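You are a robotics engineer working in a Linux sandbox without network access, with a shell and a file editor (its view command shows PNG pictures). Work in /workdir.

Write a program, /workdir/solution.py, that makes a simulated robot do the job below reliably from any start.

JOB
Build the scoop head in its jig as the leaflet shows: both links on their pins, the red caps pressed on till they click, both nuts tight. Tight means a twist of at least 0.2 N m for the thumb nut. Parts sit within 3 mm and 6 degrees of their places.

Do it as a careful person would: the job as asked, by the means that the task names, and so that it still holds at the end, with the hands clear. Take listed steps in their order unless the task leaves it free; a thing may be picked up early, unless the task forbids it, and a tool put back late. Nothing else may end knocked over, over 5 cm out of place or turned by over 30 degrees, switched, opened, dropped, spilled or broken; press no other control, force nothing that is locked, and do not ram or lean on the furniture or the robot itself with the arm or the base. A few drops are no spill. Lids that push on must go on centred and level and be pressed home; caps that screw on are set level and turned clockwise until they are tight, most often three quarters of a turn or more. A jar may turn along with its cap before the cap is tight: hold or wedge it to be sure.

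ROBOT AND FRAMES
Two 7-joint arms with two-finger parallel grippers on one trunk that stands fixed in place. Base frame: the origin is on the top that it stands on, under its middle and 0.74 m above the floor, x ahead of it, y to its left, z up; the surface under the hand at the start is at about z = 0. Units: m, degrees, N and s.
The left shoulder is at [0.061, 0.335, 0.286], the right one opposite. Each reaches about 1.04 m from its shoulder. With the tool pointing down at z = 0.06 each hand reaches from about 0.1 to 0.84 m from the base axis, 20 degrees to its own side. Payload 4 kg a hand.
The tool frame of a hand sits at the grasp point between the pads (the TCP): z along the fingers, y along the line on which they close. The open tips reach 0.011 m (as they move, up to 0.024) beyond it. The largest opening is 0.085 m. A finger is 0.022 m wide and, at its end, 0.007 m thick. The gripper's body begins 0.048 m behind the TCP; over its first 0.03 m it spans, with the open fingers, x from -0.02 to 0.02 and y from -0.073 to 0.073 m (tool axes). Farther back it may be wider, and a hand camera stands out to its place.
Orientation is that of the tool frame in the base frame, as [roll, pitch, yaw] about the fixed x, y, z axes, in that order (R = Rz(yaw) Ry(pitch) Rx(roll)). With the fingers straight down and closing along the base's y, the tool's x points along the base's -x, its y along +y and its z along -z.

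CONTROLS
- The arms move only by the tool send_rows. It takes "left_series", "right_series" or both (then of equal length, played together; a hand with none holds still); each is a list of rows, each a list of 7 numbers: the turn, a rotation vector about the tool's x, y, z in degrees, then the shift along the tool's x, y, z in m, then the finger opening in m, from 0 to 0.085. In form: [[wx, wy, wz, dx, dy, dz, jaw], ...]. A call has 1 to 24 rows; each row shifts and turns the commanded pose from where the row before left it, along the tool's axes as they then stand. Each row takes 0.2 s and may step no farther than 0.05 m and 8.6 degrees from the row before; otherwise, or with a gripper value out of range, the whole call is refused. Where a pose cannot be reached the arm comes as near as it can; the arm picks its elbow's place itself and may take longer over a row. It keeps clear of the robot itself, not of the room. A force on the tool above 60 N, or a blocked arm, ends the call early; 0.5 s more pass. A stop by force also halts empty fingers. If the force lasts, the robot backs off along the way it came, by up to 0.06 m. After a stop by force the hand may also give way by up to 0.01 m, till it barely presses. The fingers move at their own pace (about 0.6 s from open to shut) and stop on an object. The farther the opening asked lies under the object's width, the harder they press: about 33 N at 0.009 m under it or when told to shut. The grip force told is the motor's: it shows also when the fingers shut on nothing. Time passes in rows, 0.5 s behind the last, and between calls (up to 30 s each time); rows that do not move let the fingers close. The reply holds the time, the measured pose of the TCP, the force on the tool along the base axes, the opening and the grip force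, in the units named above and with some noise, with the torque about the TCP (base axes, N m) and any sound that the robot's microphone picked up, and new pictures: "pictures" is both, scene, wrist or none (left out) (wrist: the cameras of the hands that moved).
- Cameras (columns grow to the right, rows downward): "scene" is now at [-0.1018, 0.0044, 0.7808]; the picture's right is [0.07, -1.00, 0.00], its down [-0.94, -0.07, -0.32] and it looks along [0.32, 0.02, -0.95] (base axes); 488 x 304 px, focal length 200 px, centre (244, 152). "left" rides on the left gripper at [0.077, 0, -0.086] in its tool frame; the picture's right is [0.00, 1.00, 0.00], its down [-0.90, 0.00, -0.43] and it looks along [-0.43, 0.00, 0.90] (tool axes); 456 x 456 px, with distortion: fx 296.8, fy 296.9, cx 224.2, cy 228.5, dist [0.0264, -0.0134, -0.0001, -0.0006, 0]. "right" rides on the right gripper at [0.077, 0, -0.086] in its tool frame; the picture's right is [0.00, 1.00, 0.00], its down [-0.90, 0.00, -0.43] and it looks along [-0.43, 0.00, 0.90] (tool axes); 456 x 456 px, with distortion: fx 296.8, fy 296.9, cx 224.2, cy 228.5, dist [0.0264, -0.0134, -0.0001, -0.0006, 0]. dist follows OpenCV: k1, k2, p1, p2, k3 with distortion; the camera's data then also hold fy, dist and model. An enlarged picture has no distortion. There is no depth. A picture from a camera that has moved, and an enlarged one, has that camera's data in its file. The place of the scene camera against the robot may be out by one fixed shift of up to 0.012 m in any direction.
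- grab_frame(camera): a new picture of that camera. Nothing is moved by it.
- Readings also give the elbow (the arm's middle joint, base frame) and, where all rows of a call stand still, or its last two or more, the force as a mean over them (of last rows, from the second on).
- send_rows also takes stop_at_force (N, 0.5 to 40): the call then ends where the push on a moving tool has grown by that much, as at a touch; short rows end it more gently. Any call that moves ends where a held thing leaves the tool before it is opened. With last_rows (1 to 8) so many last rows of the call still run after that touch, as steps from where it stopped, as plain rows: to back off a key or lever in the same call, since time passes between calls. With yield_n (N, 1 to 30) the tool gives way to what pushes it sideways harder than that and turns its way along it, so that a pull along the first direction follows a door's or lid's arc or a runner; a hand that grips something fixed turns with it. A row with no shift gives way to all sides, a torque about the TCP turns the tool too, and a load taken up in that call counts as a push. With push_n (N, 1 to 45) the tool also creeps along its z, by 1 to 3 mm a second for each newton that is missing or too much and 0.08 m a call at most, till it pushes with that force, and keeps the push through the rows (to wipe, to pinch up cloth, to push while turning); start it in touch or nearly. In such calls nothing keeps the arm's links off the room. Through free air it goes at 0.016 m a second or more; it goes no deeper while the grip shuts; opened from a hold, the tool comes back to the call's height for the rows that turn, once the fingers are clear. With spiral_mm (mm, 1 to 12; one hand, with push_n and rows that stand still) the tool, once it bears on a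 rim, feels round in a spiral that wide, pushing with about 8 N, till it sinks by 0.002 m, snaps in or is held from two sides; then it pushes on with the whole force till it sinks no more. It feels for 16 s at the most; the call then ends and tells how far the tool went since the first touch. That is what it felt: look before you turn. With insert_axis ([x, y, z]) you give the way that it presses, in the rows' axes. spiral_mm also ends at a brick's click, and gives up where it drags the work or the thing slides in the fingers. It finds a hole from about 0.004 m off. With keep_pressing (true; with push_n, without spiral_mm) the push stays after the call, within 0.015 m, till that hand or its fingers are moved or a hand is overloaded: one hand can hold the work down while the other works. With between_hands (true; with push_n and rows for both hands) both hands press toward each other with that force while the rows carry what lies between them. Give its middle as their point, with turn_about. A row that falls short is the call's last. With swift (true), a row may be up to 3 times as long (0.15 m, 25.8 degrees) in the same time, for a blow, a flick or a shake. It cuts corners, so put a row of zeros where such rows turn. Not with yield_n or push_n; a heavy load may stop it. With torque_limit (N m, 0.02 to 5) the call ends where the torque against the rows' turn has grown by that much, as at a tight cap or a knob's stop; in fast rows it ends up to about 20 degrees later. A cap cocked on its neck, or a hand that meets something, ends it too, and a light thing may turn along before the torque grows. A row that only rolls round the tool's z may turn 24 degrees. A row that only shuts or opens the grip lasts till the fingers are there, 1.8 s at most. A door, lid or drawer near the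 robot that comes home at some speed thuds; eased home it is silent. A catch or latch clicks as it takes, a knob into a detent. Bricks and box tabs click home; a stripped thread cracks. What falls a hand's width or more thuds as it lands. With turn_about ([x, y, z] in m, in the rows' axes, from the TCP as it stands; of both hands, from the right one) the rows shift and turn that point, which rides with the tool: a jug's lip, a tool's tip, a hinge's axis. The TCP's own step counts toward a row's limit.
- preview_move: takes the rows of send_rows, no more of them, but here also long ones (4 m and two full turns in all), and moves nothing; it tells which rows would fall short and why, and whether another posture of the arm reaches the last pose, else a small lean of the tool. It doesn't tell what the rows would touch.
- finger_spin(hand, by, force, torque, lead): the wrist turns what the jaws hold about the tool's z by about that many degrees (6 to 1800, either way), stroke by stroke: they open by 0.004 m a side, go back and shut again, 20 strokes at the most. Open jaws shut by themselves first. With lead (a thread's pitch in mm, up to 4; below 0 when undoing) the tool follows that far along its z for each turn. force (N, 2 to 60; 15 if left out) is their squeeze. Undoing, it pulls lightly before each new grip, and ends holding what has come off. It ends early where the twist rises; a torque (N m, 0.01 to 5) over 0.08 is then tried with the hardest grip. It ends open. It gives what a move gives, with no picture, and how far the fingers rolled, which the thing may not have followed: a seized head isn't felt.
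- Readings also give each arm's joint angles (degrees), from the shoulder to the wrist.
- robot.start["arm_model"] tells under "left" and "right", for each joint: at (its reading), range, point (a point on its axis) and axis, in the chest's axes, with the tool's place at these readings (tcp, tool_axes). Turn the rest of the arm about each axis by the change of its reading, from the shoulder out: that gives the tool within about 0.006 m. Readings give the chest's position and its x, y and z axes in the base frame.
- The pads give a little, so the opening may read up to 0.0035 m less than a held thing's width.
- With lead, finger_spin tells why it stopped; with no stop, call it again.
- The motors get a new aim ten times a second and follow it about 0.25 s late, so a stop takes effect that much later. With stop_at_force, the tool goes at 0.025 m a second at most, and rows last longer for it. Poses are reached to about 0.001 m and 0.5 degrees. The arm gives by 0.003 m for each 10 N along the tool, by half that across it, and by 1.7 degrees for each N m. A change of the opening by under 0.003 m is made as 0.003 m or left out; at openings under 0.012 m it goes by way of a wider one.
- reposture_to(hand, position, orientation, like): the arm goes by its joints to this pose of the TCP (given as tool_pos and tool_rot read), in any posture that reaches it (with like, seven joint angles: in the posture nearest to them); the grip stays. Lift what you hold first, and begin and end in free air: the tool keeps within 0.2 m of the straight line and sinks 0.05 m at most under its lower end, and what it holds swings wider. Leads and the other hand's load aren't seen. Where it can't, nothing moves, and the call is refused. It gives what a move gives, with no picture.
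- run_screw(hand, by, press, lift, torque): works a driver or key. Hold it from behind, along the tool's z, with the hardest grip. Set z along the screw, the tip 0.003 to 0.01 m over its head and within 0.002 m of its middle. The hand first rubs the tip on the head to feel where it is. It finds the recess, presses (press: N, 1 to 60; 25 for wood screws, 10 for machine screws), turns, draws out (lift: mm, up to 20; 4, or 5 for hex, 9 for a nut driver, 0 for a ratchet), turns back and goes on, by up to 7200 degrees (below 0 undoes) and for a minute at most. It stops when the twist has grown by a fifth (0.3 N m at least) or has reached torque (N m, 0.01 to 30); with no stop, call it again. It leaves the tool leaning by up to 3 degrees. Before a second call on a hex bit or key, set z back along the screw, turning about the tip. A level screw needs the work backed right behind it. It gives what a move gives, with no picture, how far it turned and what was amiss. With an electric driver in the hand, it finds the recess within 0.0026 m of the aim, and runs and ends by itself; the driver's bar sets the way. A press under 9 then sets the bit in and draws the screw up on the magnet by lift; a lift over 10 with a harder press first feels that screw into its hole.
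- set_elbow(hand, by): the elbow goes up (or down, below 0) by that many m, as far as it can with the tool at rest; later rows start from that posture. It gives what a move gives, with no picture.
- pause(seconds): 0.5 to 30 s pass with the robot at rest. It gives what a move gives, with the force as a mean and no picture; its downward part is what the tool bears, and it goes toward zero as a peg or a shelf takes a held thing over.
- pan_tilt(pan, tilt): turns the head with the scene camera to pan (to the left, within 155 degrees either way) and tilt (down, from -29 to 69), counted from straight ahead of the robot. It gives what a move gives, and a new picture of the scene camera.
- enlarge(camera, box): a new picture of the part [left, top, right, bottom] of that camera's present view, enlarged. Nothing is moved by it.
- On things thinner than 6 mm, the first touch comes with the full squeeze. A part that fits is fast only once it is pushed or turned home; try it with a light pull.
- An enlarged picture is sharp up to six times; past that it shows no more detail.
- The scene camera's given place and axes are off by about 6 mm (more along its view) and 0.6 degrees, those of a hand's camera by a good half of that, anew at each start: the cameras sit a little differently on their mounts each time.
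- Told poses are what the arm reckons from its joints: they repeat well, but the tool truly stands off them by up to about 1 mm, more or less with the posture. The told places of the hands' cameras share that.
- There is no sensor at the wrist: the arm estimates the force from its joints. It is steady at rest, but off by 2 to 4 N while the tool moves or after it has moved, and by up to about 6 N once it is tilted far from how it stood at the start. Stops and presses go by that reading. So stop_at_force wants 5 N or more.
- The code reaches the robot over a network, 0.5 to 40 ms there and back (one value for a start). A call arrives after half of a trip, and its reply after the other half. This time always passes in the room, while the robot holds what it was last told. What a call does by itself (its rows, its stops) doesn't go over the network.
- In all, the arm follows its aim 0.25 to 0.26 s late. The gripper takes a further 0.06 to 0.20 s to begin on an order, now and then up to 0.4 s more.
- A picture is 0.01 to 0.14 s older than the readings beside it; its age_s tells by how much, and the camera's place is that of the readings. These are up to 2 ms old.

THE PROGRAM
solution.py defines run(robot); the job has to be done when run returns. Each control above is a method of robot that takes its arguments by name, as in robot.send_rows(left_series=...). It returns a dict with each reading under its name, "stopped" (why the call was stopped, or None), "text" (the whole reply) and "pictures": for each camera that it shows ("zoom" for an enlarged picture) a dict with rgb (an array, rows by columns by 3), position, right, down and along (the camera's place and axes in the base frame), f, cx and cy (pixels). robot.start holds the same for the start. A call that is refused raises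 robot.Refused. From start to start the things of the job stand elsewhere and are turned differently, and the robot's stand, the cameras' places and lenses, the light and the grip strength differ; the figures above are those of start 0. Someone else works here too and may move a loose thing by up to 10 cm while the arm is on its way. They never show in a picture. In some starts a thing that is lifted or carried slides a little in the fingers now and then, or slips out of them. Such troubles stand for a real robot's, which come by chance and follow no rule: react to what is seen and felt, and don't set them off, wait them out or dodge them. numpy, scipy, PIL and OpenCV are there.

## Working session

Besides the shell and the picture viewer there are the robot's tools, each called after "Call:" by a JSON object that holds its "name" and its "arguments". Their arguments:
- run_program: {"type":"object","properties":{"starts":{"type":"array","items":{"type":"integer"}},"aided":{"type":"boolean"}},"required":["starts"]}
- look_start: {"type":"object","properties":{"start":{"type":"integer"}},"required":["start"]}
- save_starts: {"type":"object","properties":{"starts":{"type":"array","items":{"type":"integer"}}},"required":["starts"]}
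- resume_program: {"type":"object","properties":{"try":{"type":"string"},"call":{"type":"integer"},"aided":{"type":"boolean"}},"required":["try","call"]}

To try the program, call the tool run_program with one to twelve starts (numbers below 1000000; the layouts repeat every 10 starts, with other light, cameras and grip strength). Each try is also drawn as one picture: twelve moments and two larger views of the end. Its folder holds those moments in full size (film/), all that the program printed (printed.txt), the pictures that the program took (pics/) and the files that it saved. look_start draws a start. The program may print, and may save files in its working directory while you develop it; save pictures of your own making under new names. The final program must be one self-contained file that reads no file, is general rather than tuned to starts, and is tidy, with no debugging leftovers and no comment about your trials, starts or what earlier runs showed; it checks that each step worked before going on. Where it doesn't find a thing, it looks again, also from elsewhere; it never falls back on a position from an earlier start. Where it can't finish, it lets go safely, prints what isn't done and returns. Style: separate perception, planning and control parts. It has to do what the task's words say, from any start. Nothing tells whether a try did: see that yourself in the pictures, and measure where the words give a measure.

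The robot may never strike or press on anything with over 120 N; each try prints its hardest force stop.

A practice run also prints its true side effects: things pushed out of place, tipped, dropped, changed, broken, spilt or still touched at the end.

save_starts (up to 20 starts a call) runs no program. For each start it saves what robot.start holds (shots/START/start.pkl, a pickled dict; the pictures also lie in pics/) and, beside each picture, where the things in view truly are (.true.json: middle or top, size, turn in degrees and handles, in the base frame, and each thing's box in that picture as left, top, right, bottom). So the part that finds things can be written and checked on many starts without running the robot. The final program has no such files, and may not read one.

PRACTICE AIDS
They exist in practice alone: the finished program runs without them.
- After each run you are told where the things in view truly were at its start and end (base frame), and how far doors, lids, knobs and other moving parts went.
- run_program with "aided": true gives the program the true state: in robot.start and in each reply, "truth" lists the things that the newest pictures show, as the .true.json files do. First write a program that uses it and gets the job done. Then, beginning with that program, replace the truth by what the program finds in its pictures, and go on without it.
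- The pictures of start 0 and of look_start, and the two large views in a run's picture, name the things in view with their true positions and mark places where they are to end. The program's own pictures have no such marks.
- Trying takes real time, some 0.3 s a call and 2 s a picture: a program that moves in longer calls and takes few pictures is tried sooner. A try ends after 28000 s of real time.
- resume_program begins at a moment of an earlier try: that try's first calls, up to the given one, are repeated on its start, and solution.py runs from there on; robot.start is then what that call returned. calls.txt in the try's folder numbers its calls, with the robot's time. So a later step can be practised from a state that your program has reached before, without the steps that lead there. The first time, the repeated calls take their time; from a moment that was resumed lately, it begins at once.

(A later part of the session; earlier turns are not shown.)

```bash
cd /workdir; cat src/30_perception.py
```

```text
# =============================================================================
# Perception
# =============================================================================

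TABLE_TINT = np.array([0.71, 0.87, 1.0], np.float32)


def table_colour(rgb):
    """The colour of the blue table top, which serves as the camera's white balance."""
    pixels = rgb[::4, ::4].reshape(-1, 3).astype(np.float32) + 1
    pixels = pixels[pixels[:, 2] > 0.6 * np.median(pixels[:, 2])]
    blueness = np.log(pixels[:, 2] / pixels[:, 0])
    return np.median(pixels[abs(blueness - np.percentile(blueness, 93)) < 0.1], axis=0)


def colour_flags(rgb, table):
    """For each pixel, the colours that it may be, as bits."""
    image = cv2.GaussianBlur(rgb.astype(np.float32), (0, 0), 0.7) * (TABLE_TINT / table)
    r, g, b = cv2.split(image + np.float32(0.01))
    most, least = np.maximum(np.maximum(r, g), b), np.minimum(np.minimum(r, g), b)
    bluish = (b > 1.19 * r) & (b < 1.85 * r) & (b > 1.03 * g) & (g > 1.05 * r)

    def spread(values):
        small = cv2.resize(values.astype(np.float32), (32, 32), interpolation=cv2.INTER_AREA)
        return cv2.resize(cv2.GaussianBlur(small, (0, 0), 2), rgb.shape[1::-1])

    sample = bluish & (b > 0.4)
    level = most * (spread(sample) + 0.02) / (spread(sample * b) + 0.02)
    warmth, hue = (r - b) / r, (g - b) / np.maximum(r - b, 1e-3)
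    neutral = most - least < 0.17 * most + 0.01
    blue, green = bluish & (level > 0.42), (g > 1.2 * np.maximum(r, b)) & (level > 0.15)
    lit = level > 0.13
    tests = {
        BLUE: blue, NOT_BLUE: ~blue, GREEN: green, NOT_GREEN: ~green,
        NEUTRAL: neutral, PALE: neutral & (level > 0.75),
        DARK: (level < 0.42) & (most - least < 0.13) | neutral & (level < 0.66),
        RED: lit & (g < 0.6 * r) & (warmth > 0.4) & (hue < 0.17),
        ORANGE: lit & (warmth > 0.5) & (hue >= 0.17) & (hue < 0.47),
        YELLOW: lit & (hue < 1.2) & (warmth > 0.36) & (hue > np.maximum(0.5, 0.86 - 0.45 * warmth)),
        WOOD: (level > 0.3) & (warmth > 0.22) & (warmth < 0.68) & (hue > 0.4) & (hue < 0.72),
    }
    flags = np.zeros(rgb.shape[:2], np.uint16)
    for flag, test in tests.items():
        flags |= test * np.uint16(flag)
    return flags


class View:
    """A picture without distortion, the camera's pose and the robot's parts in front of it."""

    def __init__(self, rgb, pose, focal, centre, table, robot_balls):
        self.rgb, self.pose, self.focal, self.centre = rgb, pose, focal, np.asarray(centre, float)
        self.table, self.size = table, np.array(rgb.shape[1::-1])
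        self.robot_balls = robot_balls[carry(inv(pose), robot_balls[:, :3])[:, 2] > 0]
        self.robot_balls = self.robot_balls[np.linalg.norm(self.robot_balls[:, :3] - self.eye, axis=1)
                                            > self.robot_balls[:, 3] + 1]

    @property
    def eye(self):
        return self.pose[:3, 3]

    def project(self, points):
        seen = (points - self.eye) @ self.pose[:3, :3]
        return self.centre + self.focal * seen[..., :2] / np.maximum(seen[..., 2:], 1.0)

    def ground(self, pixels, z=0.0):
        """Where the rays through these pixels meet the level z."""
        rays = at_height((np.atleast_2d(pixels) - self.centre) / self.focal, 1) @ self.pose[:3, :3].T
        return self.eye + rays * (z - self.eye[2]) / np.minimum(rays[:, 2:], -1e-3)

    def scale(self, point):
        """Pixels for each millimetre at that point."""
        return self.focal / max(1.0, (point - self.eye) @ self.pose[:3, 2])

    def contains(self, pixels, border=0):
        return ((pixels >= border) & (pixels <= self.size - 1 - border)).all(-1)

    @cached_property
    def flags(self):
        flags = colour_flags(self.rgb, self.table)
        ring = circle(0, 0, 1, 10)
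        for *middle, radius in self.robot_balls:
            ray = middle - self.eye
            distance = np.linalg.norm(ray)
            if ray @ self.pose[:3, 2] > max(1.2 * radius, 0.3 * distance):
                across = np.linalg.svd(ray[None])[2][1:]
                self._block(flags, middle + ring @ across * radius / math.sqrt(1 - (radius / distance) ** 2))
        return flags

    def _block(self, flags, points):
        pixels = np.clip(self.project(points), -2e4, 2e4)
        cv2.fillConvexPoly(flags, cv2.convexHull(np.round(pixels).astype(np.int32)), BLOCKED)

    def blank_out(self, thing, margin):
        """Leaves a known thing out of the search for others."""
        outward = np.sign(thing.shape.corners - thing.shape.centre)
        points = carry(thing.pose, thing.shape.corners + margin * outward)
        points = points[(points - self.eye) @ self.pose[:3, 2] > 5]
        if len(points) > 2:
            self._block(self.flags, points)

    def flags_at(self, points):
        pixels = self.project(points)
        u, v = np.moveaxis(np.clip(np.round(pixels), 0, self.size - 1).astype(int), -1, 0)
        return np.where(self.contains(pixels), self.flags[v, u], BLOCKED)

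    def blobs(self, paint, z):
        """The middle, at height z, and the area of each patch of a colour."""
        mask = (self.flags & paint > 0).astype(np.uint8)
        _, _, stats, middles = cv2.connectedComponentsWithStats(mask)
        big = np.flatnonzero(stats[1:, cv2.CC_STAT_AREA] >= 10) + 1
        return [(point, area / self.scale(point) ** 2) for point, area
                in zip(self.ground(middles[big], z), stats[big, cv2.CC_STAT_AREA])]


# ---- finding things by their colours ----------------------------------------

def colour_scores(view, shape, poses):
    """How well the shape's colours agree with the picture at each pose, from 0 to 1."""
    points = shape.marks @ poses[:, :3, :3].transpose(0, 2, 1) + poses[:, None, :3, 3]
    flags = view.flags_at(points)
    return np.where(flags == BLOCKED, 0.5, flags & shape.mark_paints > 0).mean(1)


def search_colours(view, shape, anchor, span, rest=np.eye(4)):
    """The pose, resting like `rest` with the anchor near that point, whose colours agree best."""
    offset = carry(rest, shape.anchor)[:2]
    upright = lean_of(rest) < 1
    period = shape.symmetry if upright else 360
    step, turn_step = shape.grain, min(20.0, math.degrees(1.5 * shape.grain / shape.radius))

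    def best_of(middle, reach, step, yaws):
        ticks = np.arange(-round(reach / step), round(reach / step) + 1) * step
        places = middle + np.array(list(itertools.product(ticks, ticks)))
        found = []
        for yaw in yaws:
            poses = np.tile(turn(2, yaw) @ shift(*-offset) @ rest, (len(places), 1, 1))
            poses[:, :2, 3] += places
            scores = colour_scores(view, shape, poses)
            place = places[scores >= scores.max() - 1e-9].mean(0)
            found.append((scores.max(), yaw, place))
        return max(found, key=lambda item: item[0])

    _, yaw, place = best_of(anchor[:2], span, step, np.arange(0, period or 1, turn_step))
    guesses = [yaw, yaw + 180] if period == 360 else [yaw]
    nudges = np.array([0, -1, 1, -2, 2, -3, 3] if period else [0]) * turn_step / 3
    _, yaw, place = max((best_of(place, step * 4 / 3, step / 3, guess + nudges) for guess in guesses),
                        key=lambda item: item[0])
    return flat(*place, 0, yaw) @ shift(*-offset) @ rest


def colour_match(view, thing):
    """The share of a thing that is in view, and how surely that share shows it."""
    shape = thing.shape
    flags = view.flags_at(carry(thing.pose, shape.marks))
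    seen = flags != BLOCKED
    if not seen.any():
        return 0.0, 0.0
    inside = (flags & shape.mark_paints > 0)[seen].mean()
    hull = cv2.convexHull(carry(thing.pose, shape.corners)[:, :2].astype(np.float32))[:, 0]
    outward = hull - hull.mean(0)
    outward *= (3 + shape.grain) / np.hypot(*outward.T)[:, None]
    around = at_height(hull + outward, thing.centre[2])
    around = np.r_[around, (around + np.roll(around, 1, 0)) / 2]
    flags = view.flags_at(around[~thing.solids.grown(2).hide(view.eye, around)])
    spill = (flags & CLUES[shape][0] > 0).mean() if len(flags) else 0.0
    return float(seen.mean()), float(inside - max(0.0, spill - 0.25))


# ---- measuring things by their edges ----------------------------------------

@dataclass
class Fit:
    pose: np.ndarray
    information: np.ndarray     # what the pictures alone tell of a step in the thing's frame
    support: float              # the share of the expected edges that were found


def firmness(*spreads):
    """The information matrix of a pose known to within these shifts and turns."""
    return np.diag(1.0 / np.square(spreads))


def seek_edges(view, pixels, normals, reach):
    """For each pixel the offset along its normal of the likeliest edge, and its contrast."""
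    step = max(0.5, reach / 10)
    ticks = np.arange(-round(reach / step) - 2, round(reach / step) + 3) * step
    low = np.clip(pixels.min(0) - 2 * reach - 6, 0, view.size - 2).astype(int)
    high = np.clip(pixels.max(0) + 2 * reach + 6, 0, view.size).astype(int)
    image = np.sqrt(view.rgb[low[1]:high[1], low[0]:high[0]].astype(np.float32) + 8) * 16
    image = cv2.GaussianBlur(image, (0, 0), max(0.7, 0.9 * step))
    tangents = normals[:, ::-1] * (-1, 1)
    profiles = 0
    for aside in (-3 * step, 0, 3 * step):
        spots = ((pixels - low + aside * tangents)[:, None] + ticks[:, None] * normals[:, None]).astype(np.float32)
        profiles += cv2.remap(image, spots, None, cv2.INTER_CUBIC, borderMode=cv2.BORDER_REPLICATE) / 3
    slopes = np.linalg.norm(profiles[:, 2:] - profiles[:, :-2], axis=2)
    before, here, after = slopes[:, :-2], slopes[:, 1:-1], slopes[:, 2:]
    merit = ((here >= before) & (here > after)) * here * np.exp(-0.5 * (ticks[2:-2] / (0.6 * reach)) ** 2)
    best = np.arange(len(pixels)), merit.argmax(1)
    bend = np.minimum(before[best] - 2 * here[best] + after[best], -1e-6)
    offsets = ticks[2:-2][best[1]] + step * np.clip(0.5 * (before[best] - after[best]) / bend, -1, 1)
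    return offsets, here[best] * (merit[best] > 0)


def match_edges(view, shape, pose, reach, others):
    """Pairs the shape's visible edge samples with edges of the picture."""
    eye = carry(inv(pose), view.eye)
    edges = shape.edges_from(eye)
    edges = edges[~shape.solids.grown(-0.15).hide(eye, edges[:, :3])]
    points = carry(pose, edges[:, :3])
    pixels = view.project(points)
    scale = view.scale(carry(pose, shape.centre))
    along = (view.project(points + 0.1 * edges[:, 3:6] @ pose[:3, :3].T) - pixels) / 0.1
    length = np.hypot(*along.T)
    keep = view.contains(pixels, 4) & (length > 0.2 * scale)
    keep[keep] = ~(others.hide(view.eye, points[keep]) | balls_hide(view.robot_balls, view.eye, points[keep]))
    if keep.sum() < 6:
        return None
    normals = along[keep][:, ::-1] * (-1, 1) / length[keep, None]
    window = max(1.5, reach * scale)
    offsets, contrast = seek_edges(view, pixels[keep], normals, window)
    weights = edges[keep, 6] * np.minimum(length[keep] / scale, 1)
    trust = np.clip((contrast - 2) / 8, 0, 1)
    return dict(view=view, points=edges[keep, :3], normals=normals, weights=weights, trust=trust, scale=scale,
                targets=pixels[keep] + offsets[:, None] * normals, window=window)


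def edge_errors(match, pose):
    """The pixel errors of matched edges, and how they change with a step in the thing's frame."""
    view, normals = match["view"], match["normals"]
    relative = inv(view.pose) @ pose
    seen = carry(relative, match["points"])
    flat_seen = seen[:, :2] / seen[:, 2:]
    errors = ((view.centre + view.focal * flat_seen - match["targets"]) * normals).sum(1)
    pull = (np.c_[normals, -(normals * flat_seen).sum(1)] * view.focal / seen[:, 2:]) @ relative[:3, :3]
    return errors, np.c_[pull, np.radians(np.cross(match["points"], pull))]


def fit_edges(views, shape, guess, prior, reach, others=Solids()):
    """Refines a pose on the edges in some pictures. The guess may be off by `reach`."""
    pose, information, support = guess, np.zeros((6, 6)), 0.0
    others = others.grown(0.3)
    for window in (reach, reach / 2, max(reach / 4, 0.6), 0.6):
        matches = [match for view in views if (match := match_edges(view, shape, pose, window, others))]
        if not matches:
            return Fit(guess, np.zeros((6, 6)), 0.0)
        for _ in range(4):
            information, gradient, found, expected = np.zeros((6, 6)), np.zeros(6), 0.0, 0.0
            for match in matches:
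                errors, slopes = edge_errors(match, pose)
                noise = math.hypot(0.4, 0.12 * match["scale"])
                agreement = match["trust"] / (1 + (errors / max(noise, match["window"] / 4)) ** 2)
                weights = match["weights"] * agreement / noise ** 2 * min(1.0, 30 / match["weights"].sum())
                information += slopes.T @ (slopes * weights[:, None])
                gradient += slopes.T @ (errors * weights)
                found += match["weights"] @ ((abs(errors) < 2 * noise) & (match["trust"] > 0.15))
                expected += match["weights"].sum()
            pose = pose @ from_step(-np.linalg.solve(information + prior,
                                                     gradient + prior @ to_step(inv(guess) @ pose)))
            support = found / expected
    return Fit(pose, information, support)


# ---- the table and what stands on it ----------------------------------------

@dataclass
class Table:
    pose: np.ndarray
    half: np.ndarray

    def inset(self, points):
        """How far inside the edge of the top the points are."""
        return (self.half - abs(carry(inv(self.pose), points)[..., :2])).min(-1)

    def grid(self, spacing):
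        xs, ys = (np.arange(spacing / 2 - half, half, spacing) for half in self.half)
        return carry(self.pose, at_height(np.array(list(itertools.product(xs, ys))), 0))


def find_table(view):
    mask = cv2.morphologyEx((view.flags & BLUE > 0).astype(np.uint8), cv2.MORPH_OPEN, np.ones((9, 9)))
    outlines = cv2.findContours(mask, cv2.RETR_EXTERNAL, cv2.CHAIN_APPROX_SIMPLE)[0]
    largest = max(map(cv2.contourArea, outlines))
    pixels = np.concatenate([line[:, 0] for line in outlines if cv2.contourArea(line) > 0.04 * largest])
    hull = cv2.approxPolyDP(cv2.convexHull(pixels), 4, True)[:, 0]
    corners = view.ground(hull)[:, :2]
    sides = np.roll(corners, -1, 0) - corners
    weights = (sides ** 2).sum(1) * view.contains((hull + np.roll(hull, -1, 0)) / 2, 10)
    angles = np.degrees(np.arctan2(sides[:, 1], sides[:, 0]))
    offsets = wrap(4 * (angles - angles[:, None])) / 4
    votes = weights * (abs(offsets) < 3)
    best = votes.sum(1).argmax()
    axes = turn(2, angles[best] + np.average(offsets[best], weights=votes[best]))
    low, high = (pick(corners @ axes[:2, :2], axis=0) for pick in (np.min, np.max))
    return Table(axes @ shift(*(low + high) / 2), (high - low) / 2)


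def find_leaflet(view, table):
    places = table.grid(20)
    places = places[table.inset(places) > 70]
    best_score, best = 0.0, None
    for yaw in range(0, 360, 4):
        poses = np.tile(turn(2, yaw), (len(places), 1, 1))
        poses[:, :3, 3] = places
        feet = places[:, None] + carry(poses[0], LEAFLET.corners * (1, 1, 0)) - places[0]
        facing = (view.eye - places) @ poses[0, :3, 1] < 0
        poses = poses[(table.inset(feet).min(1) > -40) & facing]
        if len(poses):
            scores = colour_scores(view, LEAFLET, poses)
            if scores.max() > best_score:
                best_score, best = scores.max(), poses[scores.argmax()]
    if best_score < 0.7:
        return None
    return Thing(LEAFLET, fit_edges([view], LEAFLET, best, firmness(20, 20, 3, 0.3, 0.3, 4), 20).pose)


# The colour that gives each kind of thing away, and the range of its patch's area.
CLUES = {JIG: (WOOD, 1500, 30000), BOARD: (WOOD, 4000, 30000), COVER: (GREEN, 1200, 12000),
         JAWS[1]: (YELLOW, 200, 1100), JAWS[-1]: (YELLOW, 200, 1100), SLIDER: (PALE, 700, 7000),
         LINK: (ORANGE, 120, 2200), CAP: (RED, 50, 500), BUSH: (YELLOW, 25, 400), NUT: (DARK, 250, 1500)}


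def settle(view, shape, pose):
    """Fits a thing that lies about there. The cover is tried both ways round."""
    guesses = [pose]
    if shape is COVER:
        guesses.append(pose @ shift(*shape.centre) @ turn(2, 180) @ shift(*-shape.centre))
    prior = firmness(5, 5, 1.5, 0.5, 0.5, 3 if shape.symmetry else 0.1)
    return max((fit_edges([view], shape, guess, prior, shape.grain) for guess in guesses),
               key=lambda fit: fit.support)


def resting_level(view, shape, point):
    """How high a part lies, going by the colours round it: the table, a board or the cover."""
    flags = view.flags_at(point + at_height(circle(0, 0, min(shape.radius + 4, 24), 24), 0))
    if (flags & (WOOD | GREEN) > 0).sum() <= 0.6 * (flags & BLUE > 0).sum():
        return 0.0
    return 15.0 if shape is LINK else 8.0


def find_things(view, shapes, table):
    """The things of these kinds that a picture shows, with how sure each is."""
    found = []
    for shape in shapes:
        paint, least, most = CLUES[shape]
        for point, area in view.blobs(paint, shape.anchor[2]):
            if not least < area < most or table.inset(point) < -20:
                continue
            level = 0.0 if shape in (JIG, BOARD, COVER) else resting_level(view, shape, point)
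            point = view.ground(view.project(point), shape.anchor[2] + level)[0]
            pose = search_colours(view, shape, point, 0.4 * shape.radius, shift(z=level))
            if min(np.subtract(colour_match(view, Thing(shape, pose)), (0.3, 0.6))) < 0:
                continue
            fit = settle(view, shape, pose)
            share, sureness = colour_match(view, Thing(shape, fit.pose))
            if share > 0.3 and sureness > 0.7 and fit.support > (0.56 if shape in (NUT, SLIDER) else 0.35):
                found.append((Thing(shape, fit.pose), sureness + fit.support + 0.2 * share))
    kept = []
    for thing, sureness in sorted(found, key=lambda item: -item[1] - item[0].shape.radius / 400):
        if not any(overlap(thing, other) for other, _ in kept):
            kept.append((thing, sureness))
    return kept


def overlap(a, b):
    """Whether two findings claim the same place. Small parts may lie on flat ones."""
    small, large = sorted((a, b), key=lambda thing: thing.shape.radius)
    if large.shape in (BOARD, COVER) and small.shape is not large.shape:
        return False
    return large.solids.distance([small.centre])[0] < 3


class Scene:
    """What is known of the table: the loose things on it and the parts already in the jig."""

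    def __init__(self, view):
        self.table = find_table(view)
        self.leaflet = find_leaflet(view, self.table)
        self.jig = None
        self.loose = []
        self.fitted = {}        # by step, with poses in the jig's frame
        self.cells = self.table.grid(20)
        self.seen, self.bare = np.zeros((2, len(self.cells)), bool)

    def assembly(self):
        if self.jig is None:
            return []
        return [self.jig] + [Thing(part.shape, self.jig.pose @ part.pose) for part in self.fitted.values()]

    def of_kind(self, shape):
        return [thing for thing in self.loose if thing.shape is shape]

    def nearest(self, shape, point, within):
        near = [thing for thing in self.of_kind(shape) if math.dist(thing.centre, point) < within]
        return min(near, key=lambda thing: math.dist(thing.centre, point), default=None)

    def correct(self, offset):
        """Shifts all that is known, once it is clear how far off the head camera is."""
        for thing in filter(None, [self.table, self.leaflet, *self.loose]):
            thing.pose = shift(*offset) @ thing.pose
        self.cells += offset

    def riders(self, part):
        """The loose parts that lie on this one."""
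        return [thing for thing in self.loose if thing.shape.radius < part.shape.radius and thing.shape.grip
                and part.solids.distance([(*thing.centre[:2], part.centre[2])])[0] < 4]

    def update(self, view):
        """Replaces what was known of the part of the table that the picture shows."""
        if self.leaflet:
            view.blank_out(self.leaflet, 10)
        if self.jig is None:
            self.jig = next((jig for jig, _ in find_things(view, [JIG], self.table)), None)
        for thing in self.assembly():
            view.blank_out(thing, 3)
        found = [thing for thing, _ in find_things(view, [BOARD, COVER, *(
            shape for shape in PARTS_LIST if shape is not COVER)], self.table)]
        screens = solids_of(thing for thing in found if thing.shape.height > 20).grown(-1)

        def still_believed(old):
            if any(new.shape is old.shape and math.dist(new.centre, old.centre) < 25 + old.shape.radius / 2
                   for new in found):
                return False
            points = np.r_[carry(old.pose, old.shape.marks), old.centre + at_height(circle(0, 0, 22, 12), 0)]
            return ((view.flags_at(points) == BLOCKED) | screens.hide(view.eye, points)).mean() > 0.05

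        self.loose = [thing for thing in self.loose if still_believed(thing)] + found
        placed = [part.shape for part in self.fitted.values()]
        for shape, count in {**PARTS_LIST, BOARD: 2}.items():
            for stale in self.of_kind(shape)[::-1][count - placed.count(shape):]:
                self.loose.remove(stale)
        flags = view.flags_at(self.cells[:, None] + at_height(circle(0, 0, 9, 6), 0))
        shown = (flags != BLOCKED).all(1) & ~screens.hide(view.eye, self.cells)
        self.bare[shown] = (flags[shown] & BLUE > 0).all(1)
        self.seen |= shown & (view.flags_at(self.cells[:, None] + at_height(circle(0, 0, 22, 6), 10)) != BLOCKED).all(1)

    def measure_jig(self, views, others=Solids()):
        """Refits the jig. Returns whether it was found about where it was."""
        others += solids_of(self.assembly()[1:] + [thing for thing in self.loose if thing.shape.height > 30])
        fit = fit_edges(views, JIG, self.jig.pose, firmness(1.5, 1.5, 0.35, 0.05, 0.05, 0.3), 2.5, others)
        if fit.support > 0.4:
            self.jig.pose = fit.pose
        return fit.support > 0.4

    def measure_fitted(self, views, name, prior, others=Solids()):
        """Fits a part in the jig; the result is in the jig's frame."""
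        part = self.fitted[name]
        others += solids_of([self.jig] + [Thing(other.shape, self.jig.pose @ other.pose)
                                          for other in self.fitted.values() if other is not part]).grown(-0.5)
        fit = fit_edges(views, part.shape, self.jig.pose @ part.pose, prior, 3, others)
        return Fit(inv(self.jig.pose) @ fit.pose, fit.information, fit.support)

    def measure_linkage(self, views, others=Solids()):
        """Refits the parts that can still move in the jig: the jaws turn and the slider slides."""
        for name, part in self.fitted.items():
            if part.shape is SLIDER or part.shape in JAWS.values():
                slide, play, swing = (2, 0.3, 0.3) if part.shape is SLIDER else (0.1, 0.1, 1.5)
                fit = self.measure_fitted(views, name, firmness(slide, play, 0.1, 0.03, 0.03, swing), others)
                if fit.support > 0.5:
                    part.pose = fit.pose


def measure_loose(views, part, others):
    """Fits a loose part in two or more pictures. It may lie on the table or on something flat."""
    ray = part.centre - views[0].eye
    prior = firmness(3, 3, 0.8, 0.05, 0.05, 3 if part.shape.symmetry else 0.1)
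    upright = flat(*part.pose[:3, 3], yaw_of(part.pose))
    guesses = [shift(*ray * (level - part.pose[2, 3]) / ray[2]) @ upright
               for level in ((0.0, 8.0, 15.0) if part.shape is LINK else (0.0, 8.0))]
    fits = [fit_edges(views, part.shape, guess, prior, 2.5, others) for guess in guesses]
    return max(zip(fits, guesses), key=lambda pair: pair[0].support - 0.03 * abs(pair[0].pose - pair[1])[2, 3])[0]


def calibrate(mount, jig_pose, sightings):
    """Finds how the camera sits on the hand, and where the jig is.

    Each sighting is the tool's pose and a fit of the jig that was made with the old mount.
    """
    def errors(x):
        jig = jig_pose @ from_step(x[6:])
        steps = [x[:6] / (3, 3, 3, 0.4, 0.4, 0.4), [jig[2, 3] / 0.5, jig[2, 0] / 0.002, jig[2, 1] / 0.002]]
        steps += [whiten @ to_step(inv(jig) @ tool @ mount @ from_step(x[:6]) @ seen) for tool, seen, whiten in terms]
        return np.concatenate(steps)

    wobble = np.linalg.inv(firmness(0.2, 0.2, 0.2, 0.05, 0.05, 0.05))
    terms = [(tool, inv(tool @ mount) @ fit.pose,
              np.linalg.cholesky(np.linalg.inv(np.linalg.inv(fit.information) + wobble)).T)
             for tool, fit in sightings]
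    x = least_squares(errors, np.zeros(12), loss="soft_l1", f_scale=2.0).x
    return mount @ from_step(x[:6]), jig_pose @ from_step(x[6:])
```

```bash
cd /workdir; cat src/10_geometry.py src/20_models.py src/40_kinematics.py
```

```text
"""Builds the scoop head in its jig.

Lengths are in millimetres and angles in degrees; a pose is a 4 x 4 matrix.
The file has five parts: geometry, the models of things, perception, planning
and control. The job itself, in the leaflet's order, comes last.
"""
import itertools
import math
import re
from contextlib import suppress
from dataclasses import dataclass, replace
from functools import cached_property, lru_cache

import cv2
import numpy as np
from scipy.optimize import least_squares
from scipy.spatial import cKDTree
from scipy.spatial.transform import Rotation


# =============================================================================
# Geometry
# =============================================================================

def shift(x=0.0, y=0.0, z=0.0):
    pose = np.eye(4)
    pose[:3, 3] = x, y, z
    return pose


def turn(axis, degrees):
    """A turn about the x (0), y (1) or z (2) axis."""
    c, s = math.cos(math.radians(degrees)), math.sin(math.radians(degrees))
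    i, j = (axis + 1) % 3, (axis + 2) % 3
    pose = np.eye(4)
    pose[i, i], pose[i, j], pose[j, i], pose[j, j] = c, -s, s, c
    return pose


def flat(x=0.0, y=0.0, z=0.0, yaw=0.0):
    return shift(x, y, z) @ turn(2, yaw)


def inv(pose):
    back = np.eye(4)
    back[:3, :3] = pose[:3, :3].T
    back[:3, 3] = -pose[:3, :3].T @ pose[:3, 3]
    return back


def carry(pose, points):
    return np.asarray(points, float) @ pose[:3, :3].T + pose[:3, 3]


def from_step(step):
    """The pose of a six-vector: a shift, then a rotation vector in degrees."""
    pose = shift(*step[:3])
    pose[:3, :3] = cv2.Rodrigues(np.radians(np.asarray(step[3:], float)))[0]
    return pose


def to_step(pose):
    return np.r_[pose[:3, 3], Rotation.from_matrix(pose[:3, :3]).as_rotvec(degrees=True)]


def yaw_of(pose):
    return math.degrees(math.atan2(pose[1, 0], pose[0, 0]))


def lean_of(pose):
    """How far the pose's z axis is from pointing up."""
    return math.degrees(math.acos(np.clip(pose[2, 2], -1, 1)))


def apart(a, b):
    """The level distance between two poses."""
    return float(np.hypot(*(a[:2, 3] - b[:2, 3])))


def raised(pose, by):
    return shift(z=by) @ pose


def wrap(degrees):
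    return (degrees + 180.0) % 360.0 - 180.0


def rectangle(x0, x1, y0, y1):
    return np.array([(x0, y0), (x1, y0), (x1, y1), (x0, y1)], float)


def circle(x, y, radius, count=16):
    angles = np.arange(count) * 2 * np.pi / count
    return np.c_[x + radius * np.cos(angles), y + radius * np.sin(angles)]


def at_height(outline, z):
    return np.c_[outline, np.full(len(outline), float(z))]


class Solids:
    """A union of prisms, each a list of planes with outward normals: its walls, then its two ends."""

    def __init__(self, pieces=()):
        self.pieces = list(pieces)

    @staticmethod
    def prism(outline, bottom, top):
        outline = np.asarray(outline, float)
        sides = np.roll(outline, -1, 0) - outline
        normals = np.c_[sides[:, 1], -sides[:, 0]] / np.hypot(*sides.T)[:, None]
        normals *= np.sign(normals[0] @ (outline[0] - outline.mean(0)))
        walls = np.c_[at_height(normals, 0), -(normals * outline).sum(1)]
        return Solids([np.r_[walls, [(0, 0, 1, -top), (0, 0, -1, bottom)]]])

    def __add__(self, other):
        return Solids(self.pieces + other.pieces)

    def moved(self, pose):
        back = inv(pose)
        return Solids(piece @ back for piece in self.pieces)

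    def grown(self, by):
        return Solids(piece - (0, 0, 0, by) for piece in self.pieces)

    @cached_property
    def _stack(self):
        starts = np.cumsum([0] + [len(piece) for piece in self.pieces[:-1]])
        return np.concatenate(self.pieces).astype(np.float32), starts

    def _heights(self, points):
        planes = self._stack[0]
        return planes[:, :3] @ np.asarray(points, np.float32).T + planes[:, 3:]

    def gaps(self, points):
        """About the distance from each piece (rows) to each point; below 0 inside."""
        starts = self._stack[1]
        ends = starts + [len(piece) - 2 for piece in self.pieces]
        both = np.maximum.reduceat(self._heights(points), np.c_[starts, ends].ravel())
        walls, lids = both[::2], both[1::2]
        return np.where((walls > 0) & (lids > 0), np.hypot(walls, lids), np.maximum(walls, lids))

    def distance(self, points):
        return self.gaps(points).min(0) if self.pieces else np.full(len(points), np.inf)

    def hide(self, eye, points):
        """Which points a piece hides from the eye."""
        if not self.pieces or not len(points):
            return np.zeros(len(points), bool)
        start = self._heights(points)
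        slope = self._heights([eye]) - start
        cross = -start / np.where(slope == 0, 1e-9, slope)
        enter = np.maximum.reduceat(np.where(slope < 0, cross, 0), self._stack[1])
        leave = np.minimum.reduceat(np.where(slope >= 0, cross, 1), self._stack[1])
        return (np.maximum(enter, 0) < np.minimum(leave, 1)).any(0)


def beads(start, end, radius, count=None):
    """Balls (x, y, z, radius) strung along a line."""
    count = count or int(math.dist(start, end) / radius) + 2
    return np.c_[np.linspace(start, end, count), np.full(count, float(radius))]


def carry_balls(pose, balls):
    return np.c_[carry(pose, balls[:, :3]), balls[:, 3]]


def ball_gap(these, those):
    """The least distance between two sets of balls."""
    a, b = these[:, :3], those[:, :3]
    squares = (a * a).sum(1)[:, None] + (b * b).sum(1) - 2 * a @ b.T
    return float((np.sqrt(np.maximum(squares, 0)) - these[:, 3:] - those[:, 3]).min())


def balls_hide(balls, eye, points):
    """Which points a ball hides from the eye."""
    if not len(balls) or not len(points):
        return np.zeros(len(points), bool)
    rays, centres = points - eye, balls[:, :3] - eye
    lengths = np.linalg.norm(rays, axis=1)[:, None]
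    along = rays @ centres.T / lengths
    nearest = np.clip(along, 0, lengths)
    squares = (centres ** 2).sum(1) - 2 * along * nearest + nearest ** 2
    return (squares < balls[:, 3] ** 2).any(1)
# =============================================================================
# Models of the things and of the robot
# =============================================================================

(BLUE, WOOD, NEUTRAL, PALE, DARK, RED, ORANGE, YELLOW, GREEN, NOT_BLUE, NOT_GREEN,
 BLOCKED) = (1 << bit for bit in range(12))


@dataclass(frozen=True)
class Grip:
    """Where a part is held; the fingers close along the part's y axis."""
    places: tuple       # along the part's x axis, the best first
    top: float          # height of the part where it is held
    depth: float        # how far the fingertips reach down from there
    width: float


class Shape:
    """A rigid thing: its solid pieces, the edges it shows and its colours.

    Its frame lies on its underside with z up. `symmetry` is the least turn
    about z that leaves it the same, or 0 for a round thing.
    """

    def __init__(self, name, paint, grain, anchor, symmetry=360, grip=None):
        self.name, self.paint, self.grain = name, paint, grain
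        self.anchor, self.symmetry, self.grip = np.array(anchor, float), symmetry, grip
        self.solids = Solids()
        self.corners = np.empty((0, 3))
        self.marks, self.mark_paints = np.empty((0, 3)), np.empty(0, int)
        self.edges = np.empty((0, 7))    # point, direction, weight
        self.rods = []

    def __repr__(self):
        return self.name

    def block(self, outline, bottom, top):
        self.solids += Solids.prism(outline, bottom, top)
        self.corners = np.r_[self.corners, at_height(outline, bottom), at_height(outline, top)]

    def mark(self, points, paint=None):
        """Points at which a picture should show a colour."""
        self.marks = np.r_[self.marks, points]
        self.mark_paints = np.r_[self.mark_paints, np.full(len(points), paint or self.paint)]

    def patch(self, x0, x1, y0, y1, z, columns, rows, paint=None):
        grid = itertools.product(np.linspace(x0, x1, columns), np.linspace(y0, y1, rows), [z])
        self.mark(np.array(list(grid)), paint)

    def line(self, start, end, weight=1.0):
        self.edges = np.r_[self.edges, edge_samples(start, end, self.grain / 2, weight)]

    def rim(self, outline, z, weight=1.0, closed=True):
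        points = at_height(outline, z)
        for start, end in list(zip(points, np.roll(points, -1, 0)))[:None if closed else -1]:
            self.line(start, end, weight)

    def arc(self, x, y, radius, z, weight=1.0, first=0, last=360):
        count = max(10, int(radius * math.radians(last - first) / self.grain * 2))
        angles = np.radians(first + (np.arange(count) + 0.5) / count * (last - first))
        c, s, one = np.cos(angles), np.sin(angles), np.ones(count)
        samples = np.c_[x + radius * c, y + radius * s, z * one, -s, c, 0 * one, weight * one]
        self.edges = np.r_[self.edges, samples]

    def rod(self, x, y, radius, bottom, top, weight=1.0, bevel=0.0):
        """An upright cylinder, whose outline depends on the eye."""
        self.block(circle(x, y, radius), bottom, top)
        self.rods.append((x, y, radius, bottom, top - bevel, weight))

    def pin(self, x, y, bottom, top):
        self.rod(x, y, 2.97, bottom, top, 0.7, bevel=2)
        self.arc(x, y, 2, top)

    def edges_from(self, eye):
        found = [self.edges]
        for x, y, radius, bottom, top, weight in self.rods:
            distance = math.hypot(eye[0] - x, eye[1] - y)
            if distance > 1.5 * radius:
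                for side in (1, -1):
                    angle = math.atan2(eye[1] - y, eye[0] - x) + side * math.acos(radius / distance)
                    foot = x + radius * math.cos(angle), y + radius * math.sin(angle)
                    found.append(edge_samples((*foot, bottom), (*foot, top), self.grain / 2, weight))
        return np.concatenate(found)

    @cached_property
    def centre(self):
        return (self.corners.min(0) + self.corners.max(0)) / 2

    @cached_property
    def radius(self):
        return float(np.linalg.norm(self.corners - self.centre, axis=1).max())

    @cached_property
    def height(self):
        return float(self.corners[:, 2].max())

    @cached_property
    def balls(self):
        """Small balls that stand in for the thing while it is carried."""
        points = np.r_[self.marks, self.corners[::2]]
        return np.c_[points, np.zeros(len(points))]


def edge_samples(start, end, spacing, weight):
    start, end = np.asarray(start, float), np.asarray(end, float)
    length = np.linalg.norm(end - start)
    count = max(2, round(length / spacing))
    points = start + np.outer((np.arange(count) + 1) / (count + 1), end - start)
    return np.c_[points, np.tile(np.r_[(end - start) / length, weight], (count, 1))]


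PIVOT_Y, PIVOT_TOP = 14.0, 78.0
STUD_XS, STUD_TOP = (-75.0, -125.0), 97.0
PLATE_TOP, BLOCK_TOP, LINK_LEVEL, CAP_LEVEL, COVER_LEVEL, NUT_LEVEL = 21.3, 52.0, 61.0, 69.0, 71.0, 79.0
JAW_PIN, JAW_PIN_TOP = (21.0, 22.0), 57.5
SLIDER_PIN_Y, SLIDER_PIN_TOP, SLIDER_X = 12.0, 17.6, -45.0
LINK_SPAN, NUT_PITCH = 70.25, 1.0


def make_jig():
    """The origin lies between the pivots; x runs from the studs to the pad."""
    shape = Shape("jig", WOOD, 10, (-30, 0, 15.6))
    board = rectangle(-164.5, 104.4, -65.6, 65.6)
    shape.block(board, 0, 15.6)
    shape.rim(board, 15.6, 0.7)
    shape.rim(rectangle(-125.3, -45, -58.3, -42), 15.7, 3)
    boxes = [(13.8, 95, -45.9, 45.9, 15.6, PLATE_TOP), (-152, 12.9, -26, 26, 15.6, PLATE_TOP),
             (-143.5, -32.6, -19.9, 19.9, PLATE_TOP, BLOCK_TOP),
             (-31, -13.3, 26, 46, 15.6, 24), (-31, -13.3, -46, -26, 15.6, 24)]
    for *sides, bottom, top in boxes:
        shape.block(rectangle(*sides), bottom, top)
        shape.rim(rectangle(*sides), top)
    for side in (1, -1):
        shape.pin(0, side * PIVOT_Y, PLATE_TOP, PIVOT_TOP)
        shape.rod(42, side * 52.5, 5, 15.6, 37.8, 0.5, bevel=2)
        shape.patch(-145, 85, side * 62, side * 62, 15.6, 12, 1)
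    for x in STUD_XS:
        shape.pin(x, 0, BLOCK_TOP, STUD_TOP)
    shape.patch(-160, 101, -45, 45, 15.6, 2, 6)
    shape.patch(22, 88, -38, 38, PLATE_TOP, 5, 5, NEUTRAL)
    shape.patch(-135, 0, -12, 12, BLOCK_TOP, 6, 2, NEUTRAL)
    return shape


def make_jaw(side):
    """The jaw for the pivot on that side; the origin is the middle of its hub."""
    top = 39.6
    shape = Shape("left jaw" if side > 0 else "right jaw", DARK | NEUTRAL, 6, (57.2, side * 1.4, top),
                  grip=Grip((-3.0, -5.0), top, 11.0, 18.0))
    mirror = np.array([1, side])
    body = mirror * np.array([(91.5, -13.4), (88.7, 3.7), (78.8, 18.6), (62, 28.6), (42.2, 31.6),
                              (24.1, 30.6), (12, 25.5), (12, -13.4)])
    shape.block(body, 0, top)
    shape.rim(body[:7], top, closed=False)
    shape.rim(body[:7], 0, 0.3, closed=False)
    shape.rim(mirror * rectangle(39.9, 74.5, -9.37, 12.15), top + 0.05, 3)
    shape.block(rectangle(6, 12, -6, 6), 0, top)
    shape.rod(0, 0, 9, 0, top)
    shape.arc(0, 0, 9, top, 1.5, 50, 310)
    shape.arc(0, 0, 3.2, top, 0.7)
    shape.pin(JAW_PIN[0], side * JAW_PIN[1], top, JAW_PIN_TOP)
    shape.patch(42.5, 72, side * -7, side * 9.5, top, 6, 4, YELLOW)
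    inside = body * 0.9 + 0.1 * body.mean(0)
    inside = np.r_[inside, (inside + np.roll(inside, 1, 0)) / 2, circle(0, 0, 6.5, 8)]
    shape.mark(at_height(inside, top))
    shape.mark(at_height(inside[::2], 4), shape.paint | YELLOW)
    return shape


def make_bush():
    shape = Shape("bush", YELLOW, 2, (0, 0, 11), 0, Grip((0.0,), 19.0, 14.0, 12.0))
    shape.rod(0, 0, 6, 0, 19)
    shape.arc(0, 0, 6, 19)
    shape.arc(0, 0, 3.2, 19)
    shape.arc(0, 0, 6, 0, 0.3)
    shape.mark(at_height(circle(0, 0, 4.7, 12), 19))
    for z in (3, 10):
        shape.mark(at_height(circle(0, 0, 4.5, 8), z), YELLOW | DARK)
    return shape


def make_slider():
    """The origin lies between the two pins."""
    top = 9.0
    shape = Shape("slider", PALE, 4, (-48, 0, top), grip=Grip((-50.0, -35.0, -70.0), top, 7.0, 26.2))
    outline = [(9, -19.1), (9, 19.1), (-9, 19.1), (-9, 13.1), (-111, 13.1), (-111, -13.1),
               (-9, -13.1), (-9, -19.1)]
    shape.rim(outline, top)
    shape.rim(outline, 0, 0.3)
    shape.block(rectangle(-9, 9, -19.1, 19.1), 0, top)
    for x0, x1 in ((-12.75, -9), (-62.8, -36.8), (-111, -86.9)):
        shape.block(rectangle(x0, x1, -6.3, 6.3), 0, top)
    for x0, x1 in ((-36.8, -12.75), (-86.9, -62.8)):
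        shape.rim(rectangle(x0, x1, -6.3, 6.3), top)
        shape.patch(x0 + 7, x1 - 7, 0, 0, top / 2, 3, 1, BLUE | DARK | WOOD | GREEN)
    for side in (1, -1):
        shape.block(rectangle(-111, -9, side * 6.3, side * 13.1), 0, top)
        shape.pin(0, side * SLIDER_PIN_Y, top, SLIDER_PIN_TOP)
    shape.patch(-108, -12, -10, 10, top, 12, 2)
    shape.patch(-6, 6, -17, 17, top, 3, 2)
    shape.patch(-6, 6, -16, 16, top, 2, 2)
    shape.patch(-105, 5, 0, 0, top, 3, 1)
    return shape


def make_link():
    top, half = 8.0, LINK_SPAN / 2
    shape = Shape("link", ORANGE, 3, (0, 0, top), 180, Grip((-11.0,), top, 6.4, 11.4))
    shape.block(rectangle(4 - half, half - 4, -5.7, 5.7), 0, top)
    for side in (1, -1):
        shape.line((5 - half, side * 5.7, top), (half - 5, side * 5.7, top))
        shape.line((5 - half, side * 5.7, 0), (half - 5, side * 5.7, 0), 0.3)
        shape.block(circle(side * half, 0, 6.8), 0, top)
        shape.arc(side * half, 0, 6.8, top, 1.5, -20 - 90 * side, 200 - 90 * side)
        shape.arc(side * half, 0, 3.3, top, 1.5)
        shape.mark(at_height(circle(side * half, 0, 5, 6), top))
    shape.patch(7 - half, half - 7, -3.8, 3.8, top, 10, 2)
    return shape


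def make_cap():
    shape = Shape("cap", RED, 2, (0, 0, 8), 0, Grip((0.0,), 14.5, 11.5, 14.0))
    shape.rod(0, 0, 7, 0, 14.5, bevel=2.5)
    shape.arc(0, 0, 7, 12)
    shape.arc(0, 0, 7, 0, 0.5)
    for z in (2, 7, 12):
        shape.mark(at_height(circle(0, 0, 5, 8), z))
    return shape


def make_cover():
    """The origin lies between the two holes for the pivots."""
    top = 8.0
    shape = Shape("cover", GREEN, 6, (-66, 0, top), grip=Grip((-66.0, -85.0, -100.0), top, 6.4, 45.8))
    outline = rectangle(-140, 7.9, -22.9, 22.9)
    shape.block(outline, 0, top)
    shape.rim(outline, top)
    shape.rim(outline, 0, 0.3)
    for x, y in [(0, PIVOT_Y), (0, -PIVOT_Y)] + [(x, 0) for x in STUD_XS]:
        shape.arc(x, y, 3.6, top, 2)
        shape.mark([(x, y, top)] * 2, NOT_GREEN | DARK)
    shape.patch(-137, 5, -20, 20, top, 12, 2)
    shape.patch(-137, 5, -7, 7, top, 5, 2)
    return shape


def make_nut():
    shape = Shape("nut", DARK, 3, (0, 0, 13), 0, Grip((0.0,), 18.0, 12.0, 26.5))
    shape.block(circle(0, 0, 7), 0, 7)
    shape.rod(0, 0, 13.1, 7, 18, 0.7, bevel=1)
    shape.arc(0, 0, 13.0, 17.5)
    shape.arc(0, 0, 3.25, 18, 1.5)
    shape.mark(at_height(circle(0, 0, 7, 8), 17))
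    for z in (9, 17):
        shape.mark(at_height(circle(0, 0, 11, 12), z))
    return shape


def make_board():
    """The small wooden board that a link lies on."""
    shape = Shape("board", WOOD, 10, (0, 0, 8), 180)
    outline = rectangle(-65, 65, -85, 85)
    shape.block(outline, 0, 8)
    shape.rim(outline, 8)
    shape.patch(-60, 60, -80, 80, 8, 7, 9, WOOD | ORANGE)
    return shape


def make_leaflet():
    """A sheet that leans back along its y axis, with its stand under it."""
    shape = Shape("leaflet", NOT_BLUE, 20, (0, 0, 132))
    profile = [(-96.5, 0), (100, 0), (58, 267), (48, 267)]
    shape.solids = Solids.prism(profile, -210, 210).moved(turn(2, 90) @ turn(0, 90))
    shape.corners = np.array([(x, y, z) for x in (-210, 210) for y, z in profile], float)
    sheet = np.array([(-210, -96.5, 2), (210, -96.5, 2), (210, 48, 265), (-210, 48, 265)])
    for start, end in zip(sheet, np.roll(sheet, -1, 0)):
        shape.line(start, end)
    for up in (0.03, 0.12, 0.25, 0.4, 0.6):
        y, z = 144.5 * up - 96.5, 265 * up
        shape.patch(-200, 200, y, y, z, 9, 1)
        shape.patch(-222, 222, y, y, z, 2, 1, BLUE)
    shape.patch(-200, 200, -108, -108, 0, 12, 1, BLUE)
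    return shape


JIG, BOARD, LEAFLET = make_jig(), make_board(), make_leaflet()
JAWS = {1: make_jaw(1), -1: make_jaw(-1)}
BUSH, SLIDER, LINK, CAP, COVER, NUT = make_bush(), make_slider(), make_link(), make_cap(), make_cover(), make_nut()
PARTS_LIST = {JAWS[1]: 1, JAWS[-1]: 1, BUSH: 2, SLIDER: 1, LINK: 2, CAP: 2, COVER: 1, NUT: 2}


@dataclass(eq=False)
class Thing:
    shape: Shape
    pose: np.ndarray

    @property
    def solids(self):
        return self.shape.solids.moved(self.pose)

    @property
    def centre(self):
        return carry(self.pose, self.shape.centre)


def solids_of(things):
    return sum((thing.solids for thing in things), Solids())


# The camera mast and its foot, in the base frame.
MAST = np.r_[beads((-5, 0, 106), (-165, 0, 740), 21), beads((0, 0, 10), (0, 0, 60), 49),
             beads((-90, 14, 106), (57, 14, 106), 18), beads((-90, -14, 106), (57, -14, 106), 18),
             [(-79, 0, 104, 38)]]
HEAD = np.array([(-140.0, 0, 780, 80)])

UPPER_ARM, FOREARM, WRIST_TO_TCP = 420.8, 314.3, 309.4
PAD_HALF_WIDTH, WIDEST_OPENING = 11.0, 85.0


def tip_reach(opening):
    """How far the fingertips stand beyond the TCP; they swing on short links."""
    return math.sqrt(57.5 ** 2 - (opening / 2 - 5.5) ** 2) - 33.1


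@lru_cache
def finger_balls(opening):
    half, tip = opening / 2, tip_reach(opening)
    pad = [(x, half + 3.6, tip - z, 3.6) for x in (-7.4, -2.5, 2.5, 7.4) for z in (3.6, 8.5, 13.5)]
    pad += [(x, half + 10, tip - z, 3.6) for x in (-4, 0, 4) for z in (8, 13.5)]
    pad += [(x, half + 6.8, tip - z, 6.8) for x in (-4.5, 4.5) for z in (19, 25, 31)]
    pad += [(x, half + y, tip, 0) for x in (-PAD_HALF_WIDTH, 0, PAD_HALF_WIDTH) for y in (0, 7)]
    knuckle = 55 + opening / 12, -63 - opening / 3.5
    links = [beads((x, *a), (x, *b), 9) for x in (-7, 7) for a, b in
             (((half + 9, tip - 38), (half + 24, tip - 51)), ((half + 24, tip - 51), knuckle))]
    links += [beads((x, half + 7, tip - 45), (x, 13, -77), 9) for x in (-11, 11)]
    finger = np.concatenate([pad] + links)
    return np.r_[finger, finger * (1, -1, 1, 1)]


# The palm, the camera with its bracket and the wrist, in the tool frame.
PALM = np.r_[beads((0, -22, -70), (0, 22, -70), 22), beads((0, 0, -100), (0, 0, -WRIST_TO_TCP), 45),
             beads((50, 0, -135), (85, 0, -108), 26)]
# =============================================================================
# Planning
# =============================================================================

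DOWN = turn(0, 180)     # the tool pointing down, its camera toward +x


class ArmModel:
    """An arm's joints and outline, good to about a centimetre."""

    def __init__(self, name, shoulder):
        self.name, self.shoulder = name, np.asarray(shoulder, float)
        self.sign = 1 if name == "right" else -1
        foot = self.shoulder * (1, 1, 0)
        self.column = np.r_[beads(foot, foot + (0, 0, 200), 50, 8), beads(foot - (30, 0, 0), foot - (30, 0, -80), 36),
                            [(*self.shoulder, 70)]]

    def frames(self, joints):
        """The elbow's place and the tool's pose."""
        q, s = joints, self.sign
        elbow = shift(*self.shoulder) @ turn(2, s * q[0]) @ turn(1, q[1]) @ shift(z=UPPER_ARM)
        wrist = elbow @ turn(2, -s * q[2]) @ turn(1, q[3]) @ shift(z=FOREARM)
        tool = wrist @ turn(2, -s * q[4]) @ turn(1, q[5]) @ turn(2, 180 - s * q[6]) @ shift(z=WRIST_TO_TCP)
        return elbow[:3, 3], tool

    def posture(self, tool):
        """The joint angles, with the elbow on top, that give this pose; None beyond the arm's length."""
        x, y, z = tool[:3, 3] - WRIST_TO_TCP * tool[:3, 2] - self.shoulder
        span = math.sqrt(x * x + y * y + z * z)
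        if not 130 < span < UPPER_ARM + FOREARM:
            return None
        azimuth = math.degrees(math.atan2(y, x))
        lift = math.acos((UPPER_ARM ** 2 + span ** 2 - FOREARM ** 2) / (2 * UPPER_ARM * span))
        upper = math.degrees(math.atan2(math.hypot(x, y), z) - lift)
        bend = math.degrees(math.acos((span ** 2 - UPPER_ARM ** 2 - FOREARM ** 2) / (2 * UPPER_ARM * FOREARM)))
        w = turn(1, -upper - bend) @ turn(2, -azimuth) @ tool @ turn(2, 180)
        wrist = np.degrees([math.atan2(w[1, 2], w[0, 2]), math.acos(np.clip(w[2, 2], -1, 1)),
                            math.atan2(w[2, 1], -w[2, 0])])
        s = self.sign
        return np.array([s * azimuth, upper, 0.0, bend, -s * wrist[0], wrist[1], -s * wrist[2]])

    def slack(self, tool):
        """By how many degrees the joint nearest its end could still turn."""
        q = self.posture(tool)
        if q is None:
            return -180.0
        return float(min(170 - abs(q[0]), q[1] + 25, q[3] - 14, 145 - q[3] + 3, 170 - abs(q[4]),
                         q[5] - 8, 117 - q[5], 178 - abs(q[6])))

    def limb_balls(self, tool, elbow=None):
        """The upper arm and the forearm."""
        if elbow is None:
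            elbow = self.frames(self.posture(tool))[0]
        wrist = tool[:3, 3] - WRIST_TO_TCP * tool[:3, 2]
        return np.r_[beads(self.shoulder, elbow, 56, 9)[1:], [(*elbow, 68)], beads(elbow, wrist, 52, 7)]

    def body(self, tool, hand, elbow=None):
        """The limbs and the hand, given as balls in the tool frame."""
        return np.r_[self.limb_balls(tool, elbow), carry_balls(tool, hand)]

    def to_polar(self, tool):
        """The wrist's bearing and radius, the TCP's height, the tool's lean (two values) and spin."""
        x, y, _ = tool[:3, 3] - WRIST_TO_TCP * tool[:3, 2] - self.shoulder
        bearing = math.degrees(math.atan2(y, x))
        local = turn(2, -bearing) @ tool @ DOWN
        axis = np.array([-local[1, 2], local[0, 2]])
        lean = axis / max(np.hypot(*axis), 1e-9) * lean_of(local)
        spin = yaw_of(from_step([0, 0, 0, *-lean, 0]) @ local)
        return np.array([bearing, math.hypot(x, y), tool[2, 3], *lean, spin])

    def from_polar(self, polar):
        bearing, radius, height, *lean, spin = polar
        tool = (shift(*self.shoulder) @ turn(2, bearing) @ shift(radius) @ from_step([0, 0, 0, *lean, 0])
                @ turn(2, spin) @ DOWN @ shift(z=WRIST_TO_TCP))
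        tool[2, 3] = height
        return tool


def hand_balls(opening):
    return np.r_[finger_balls(opening), PALM]
```

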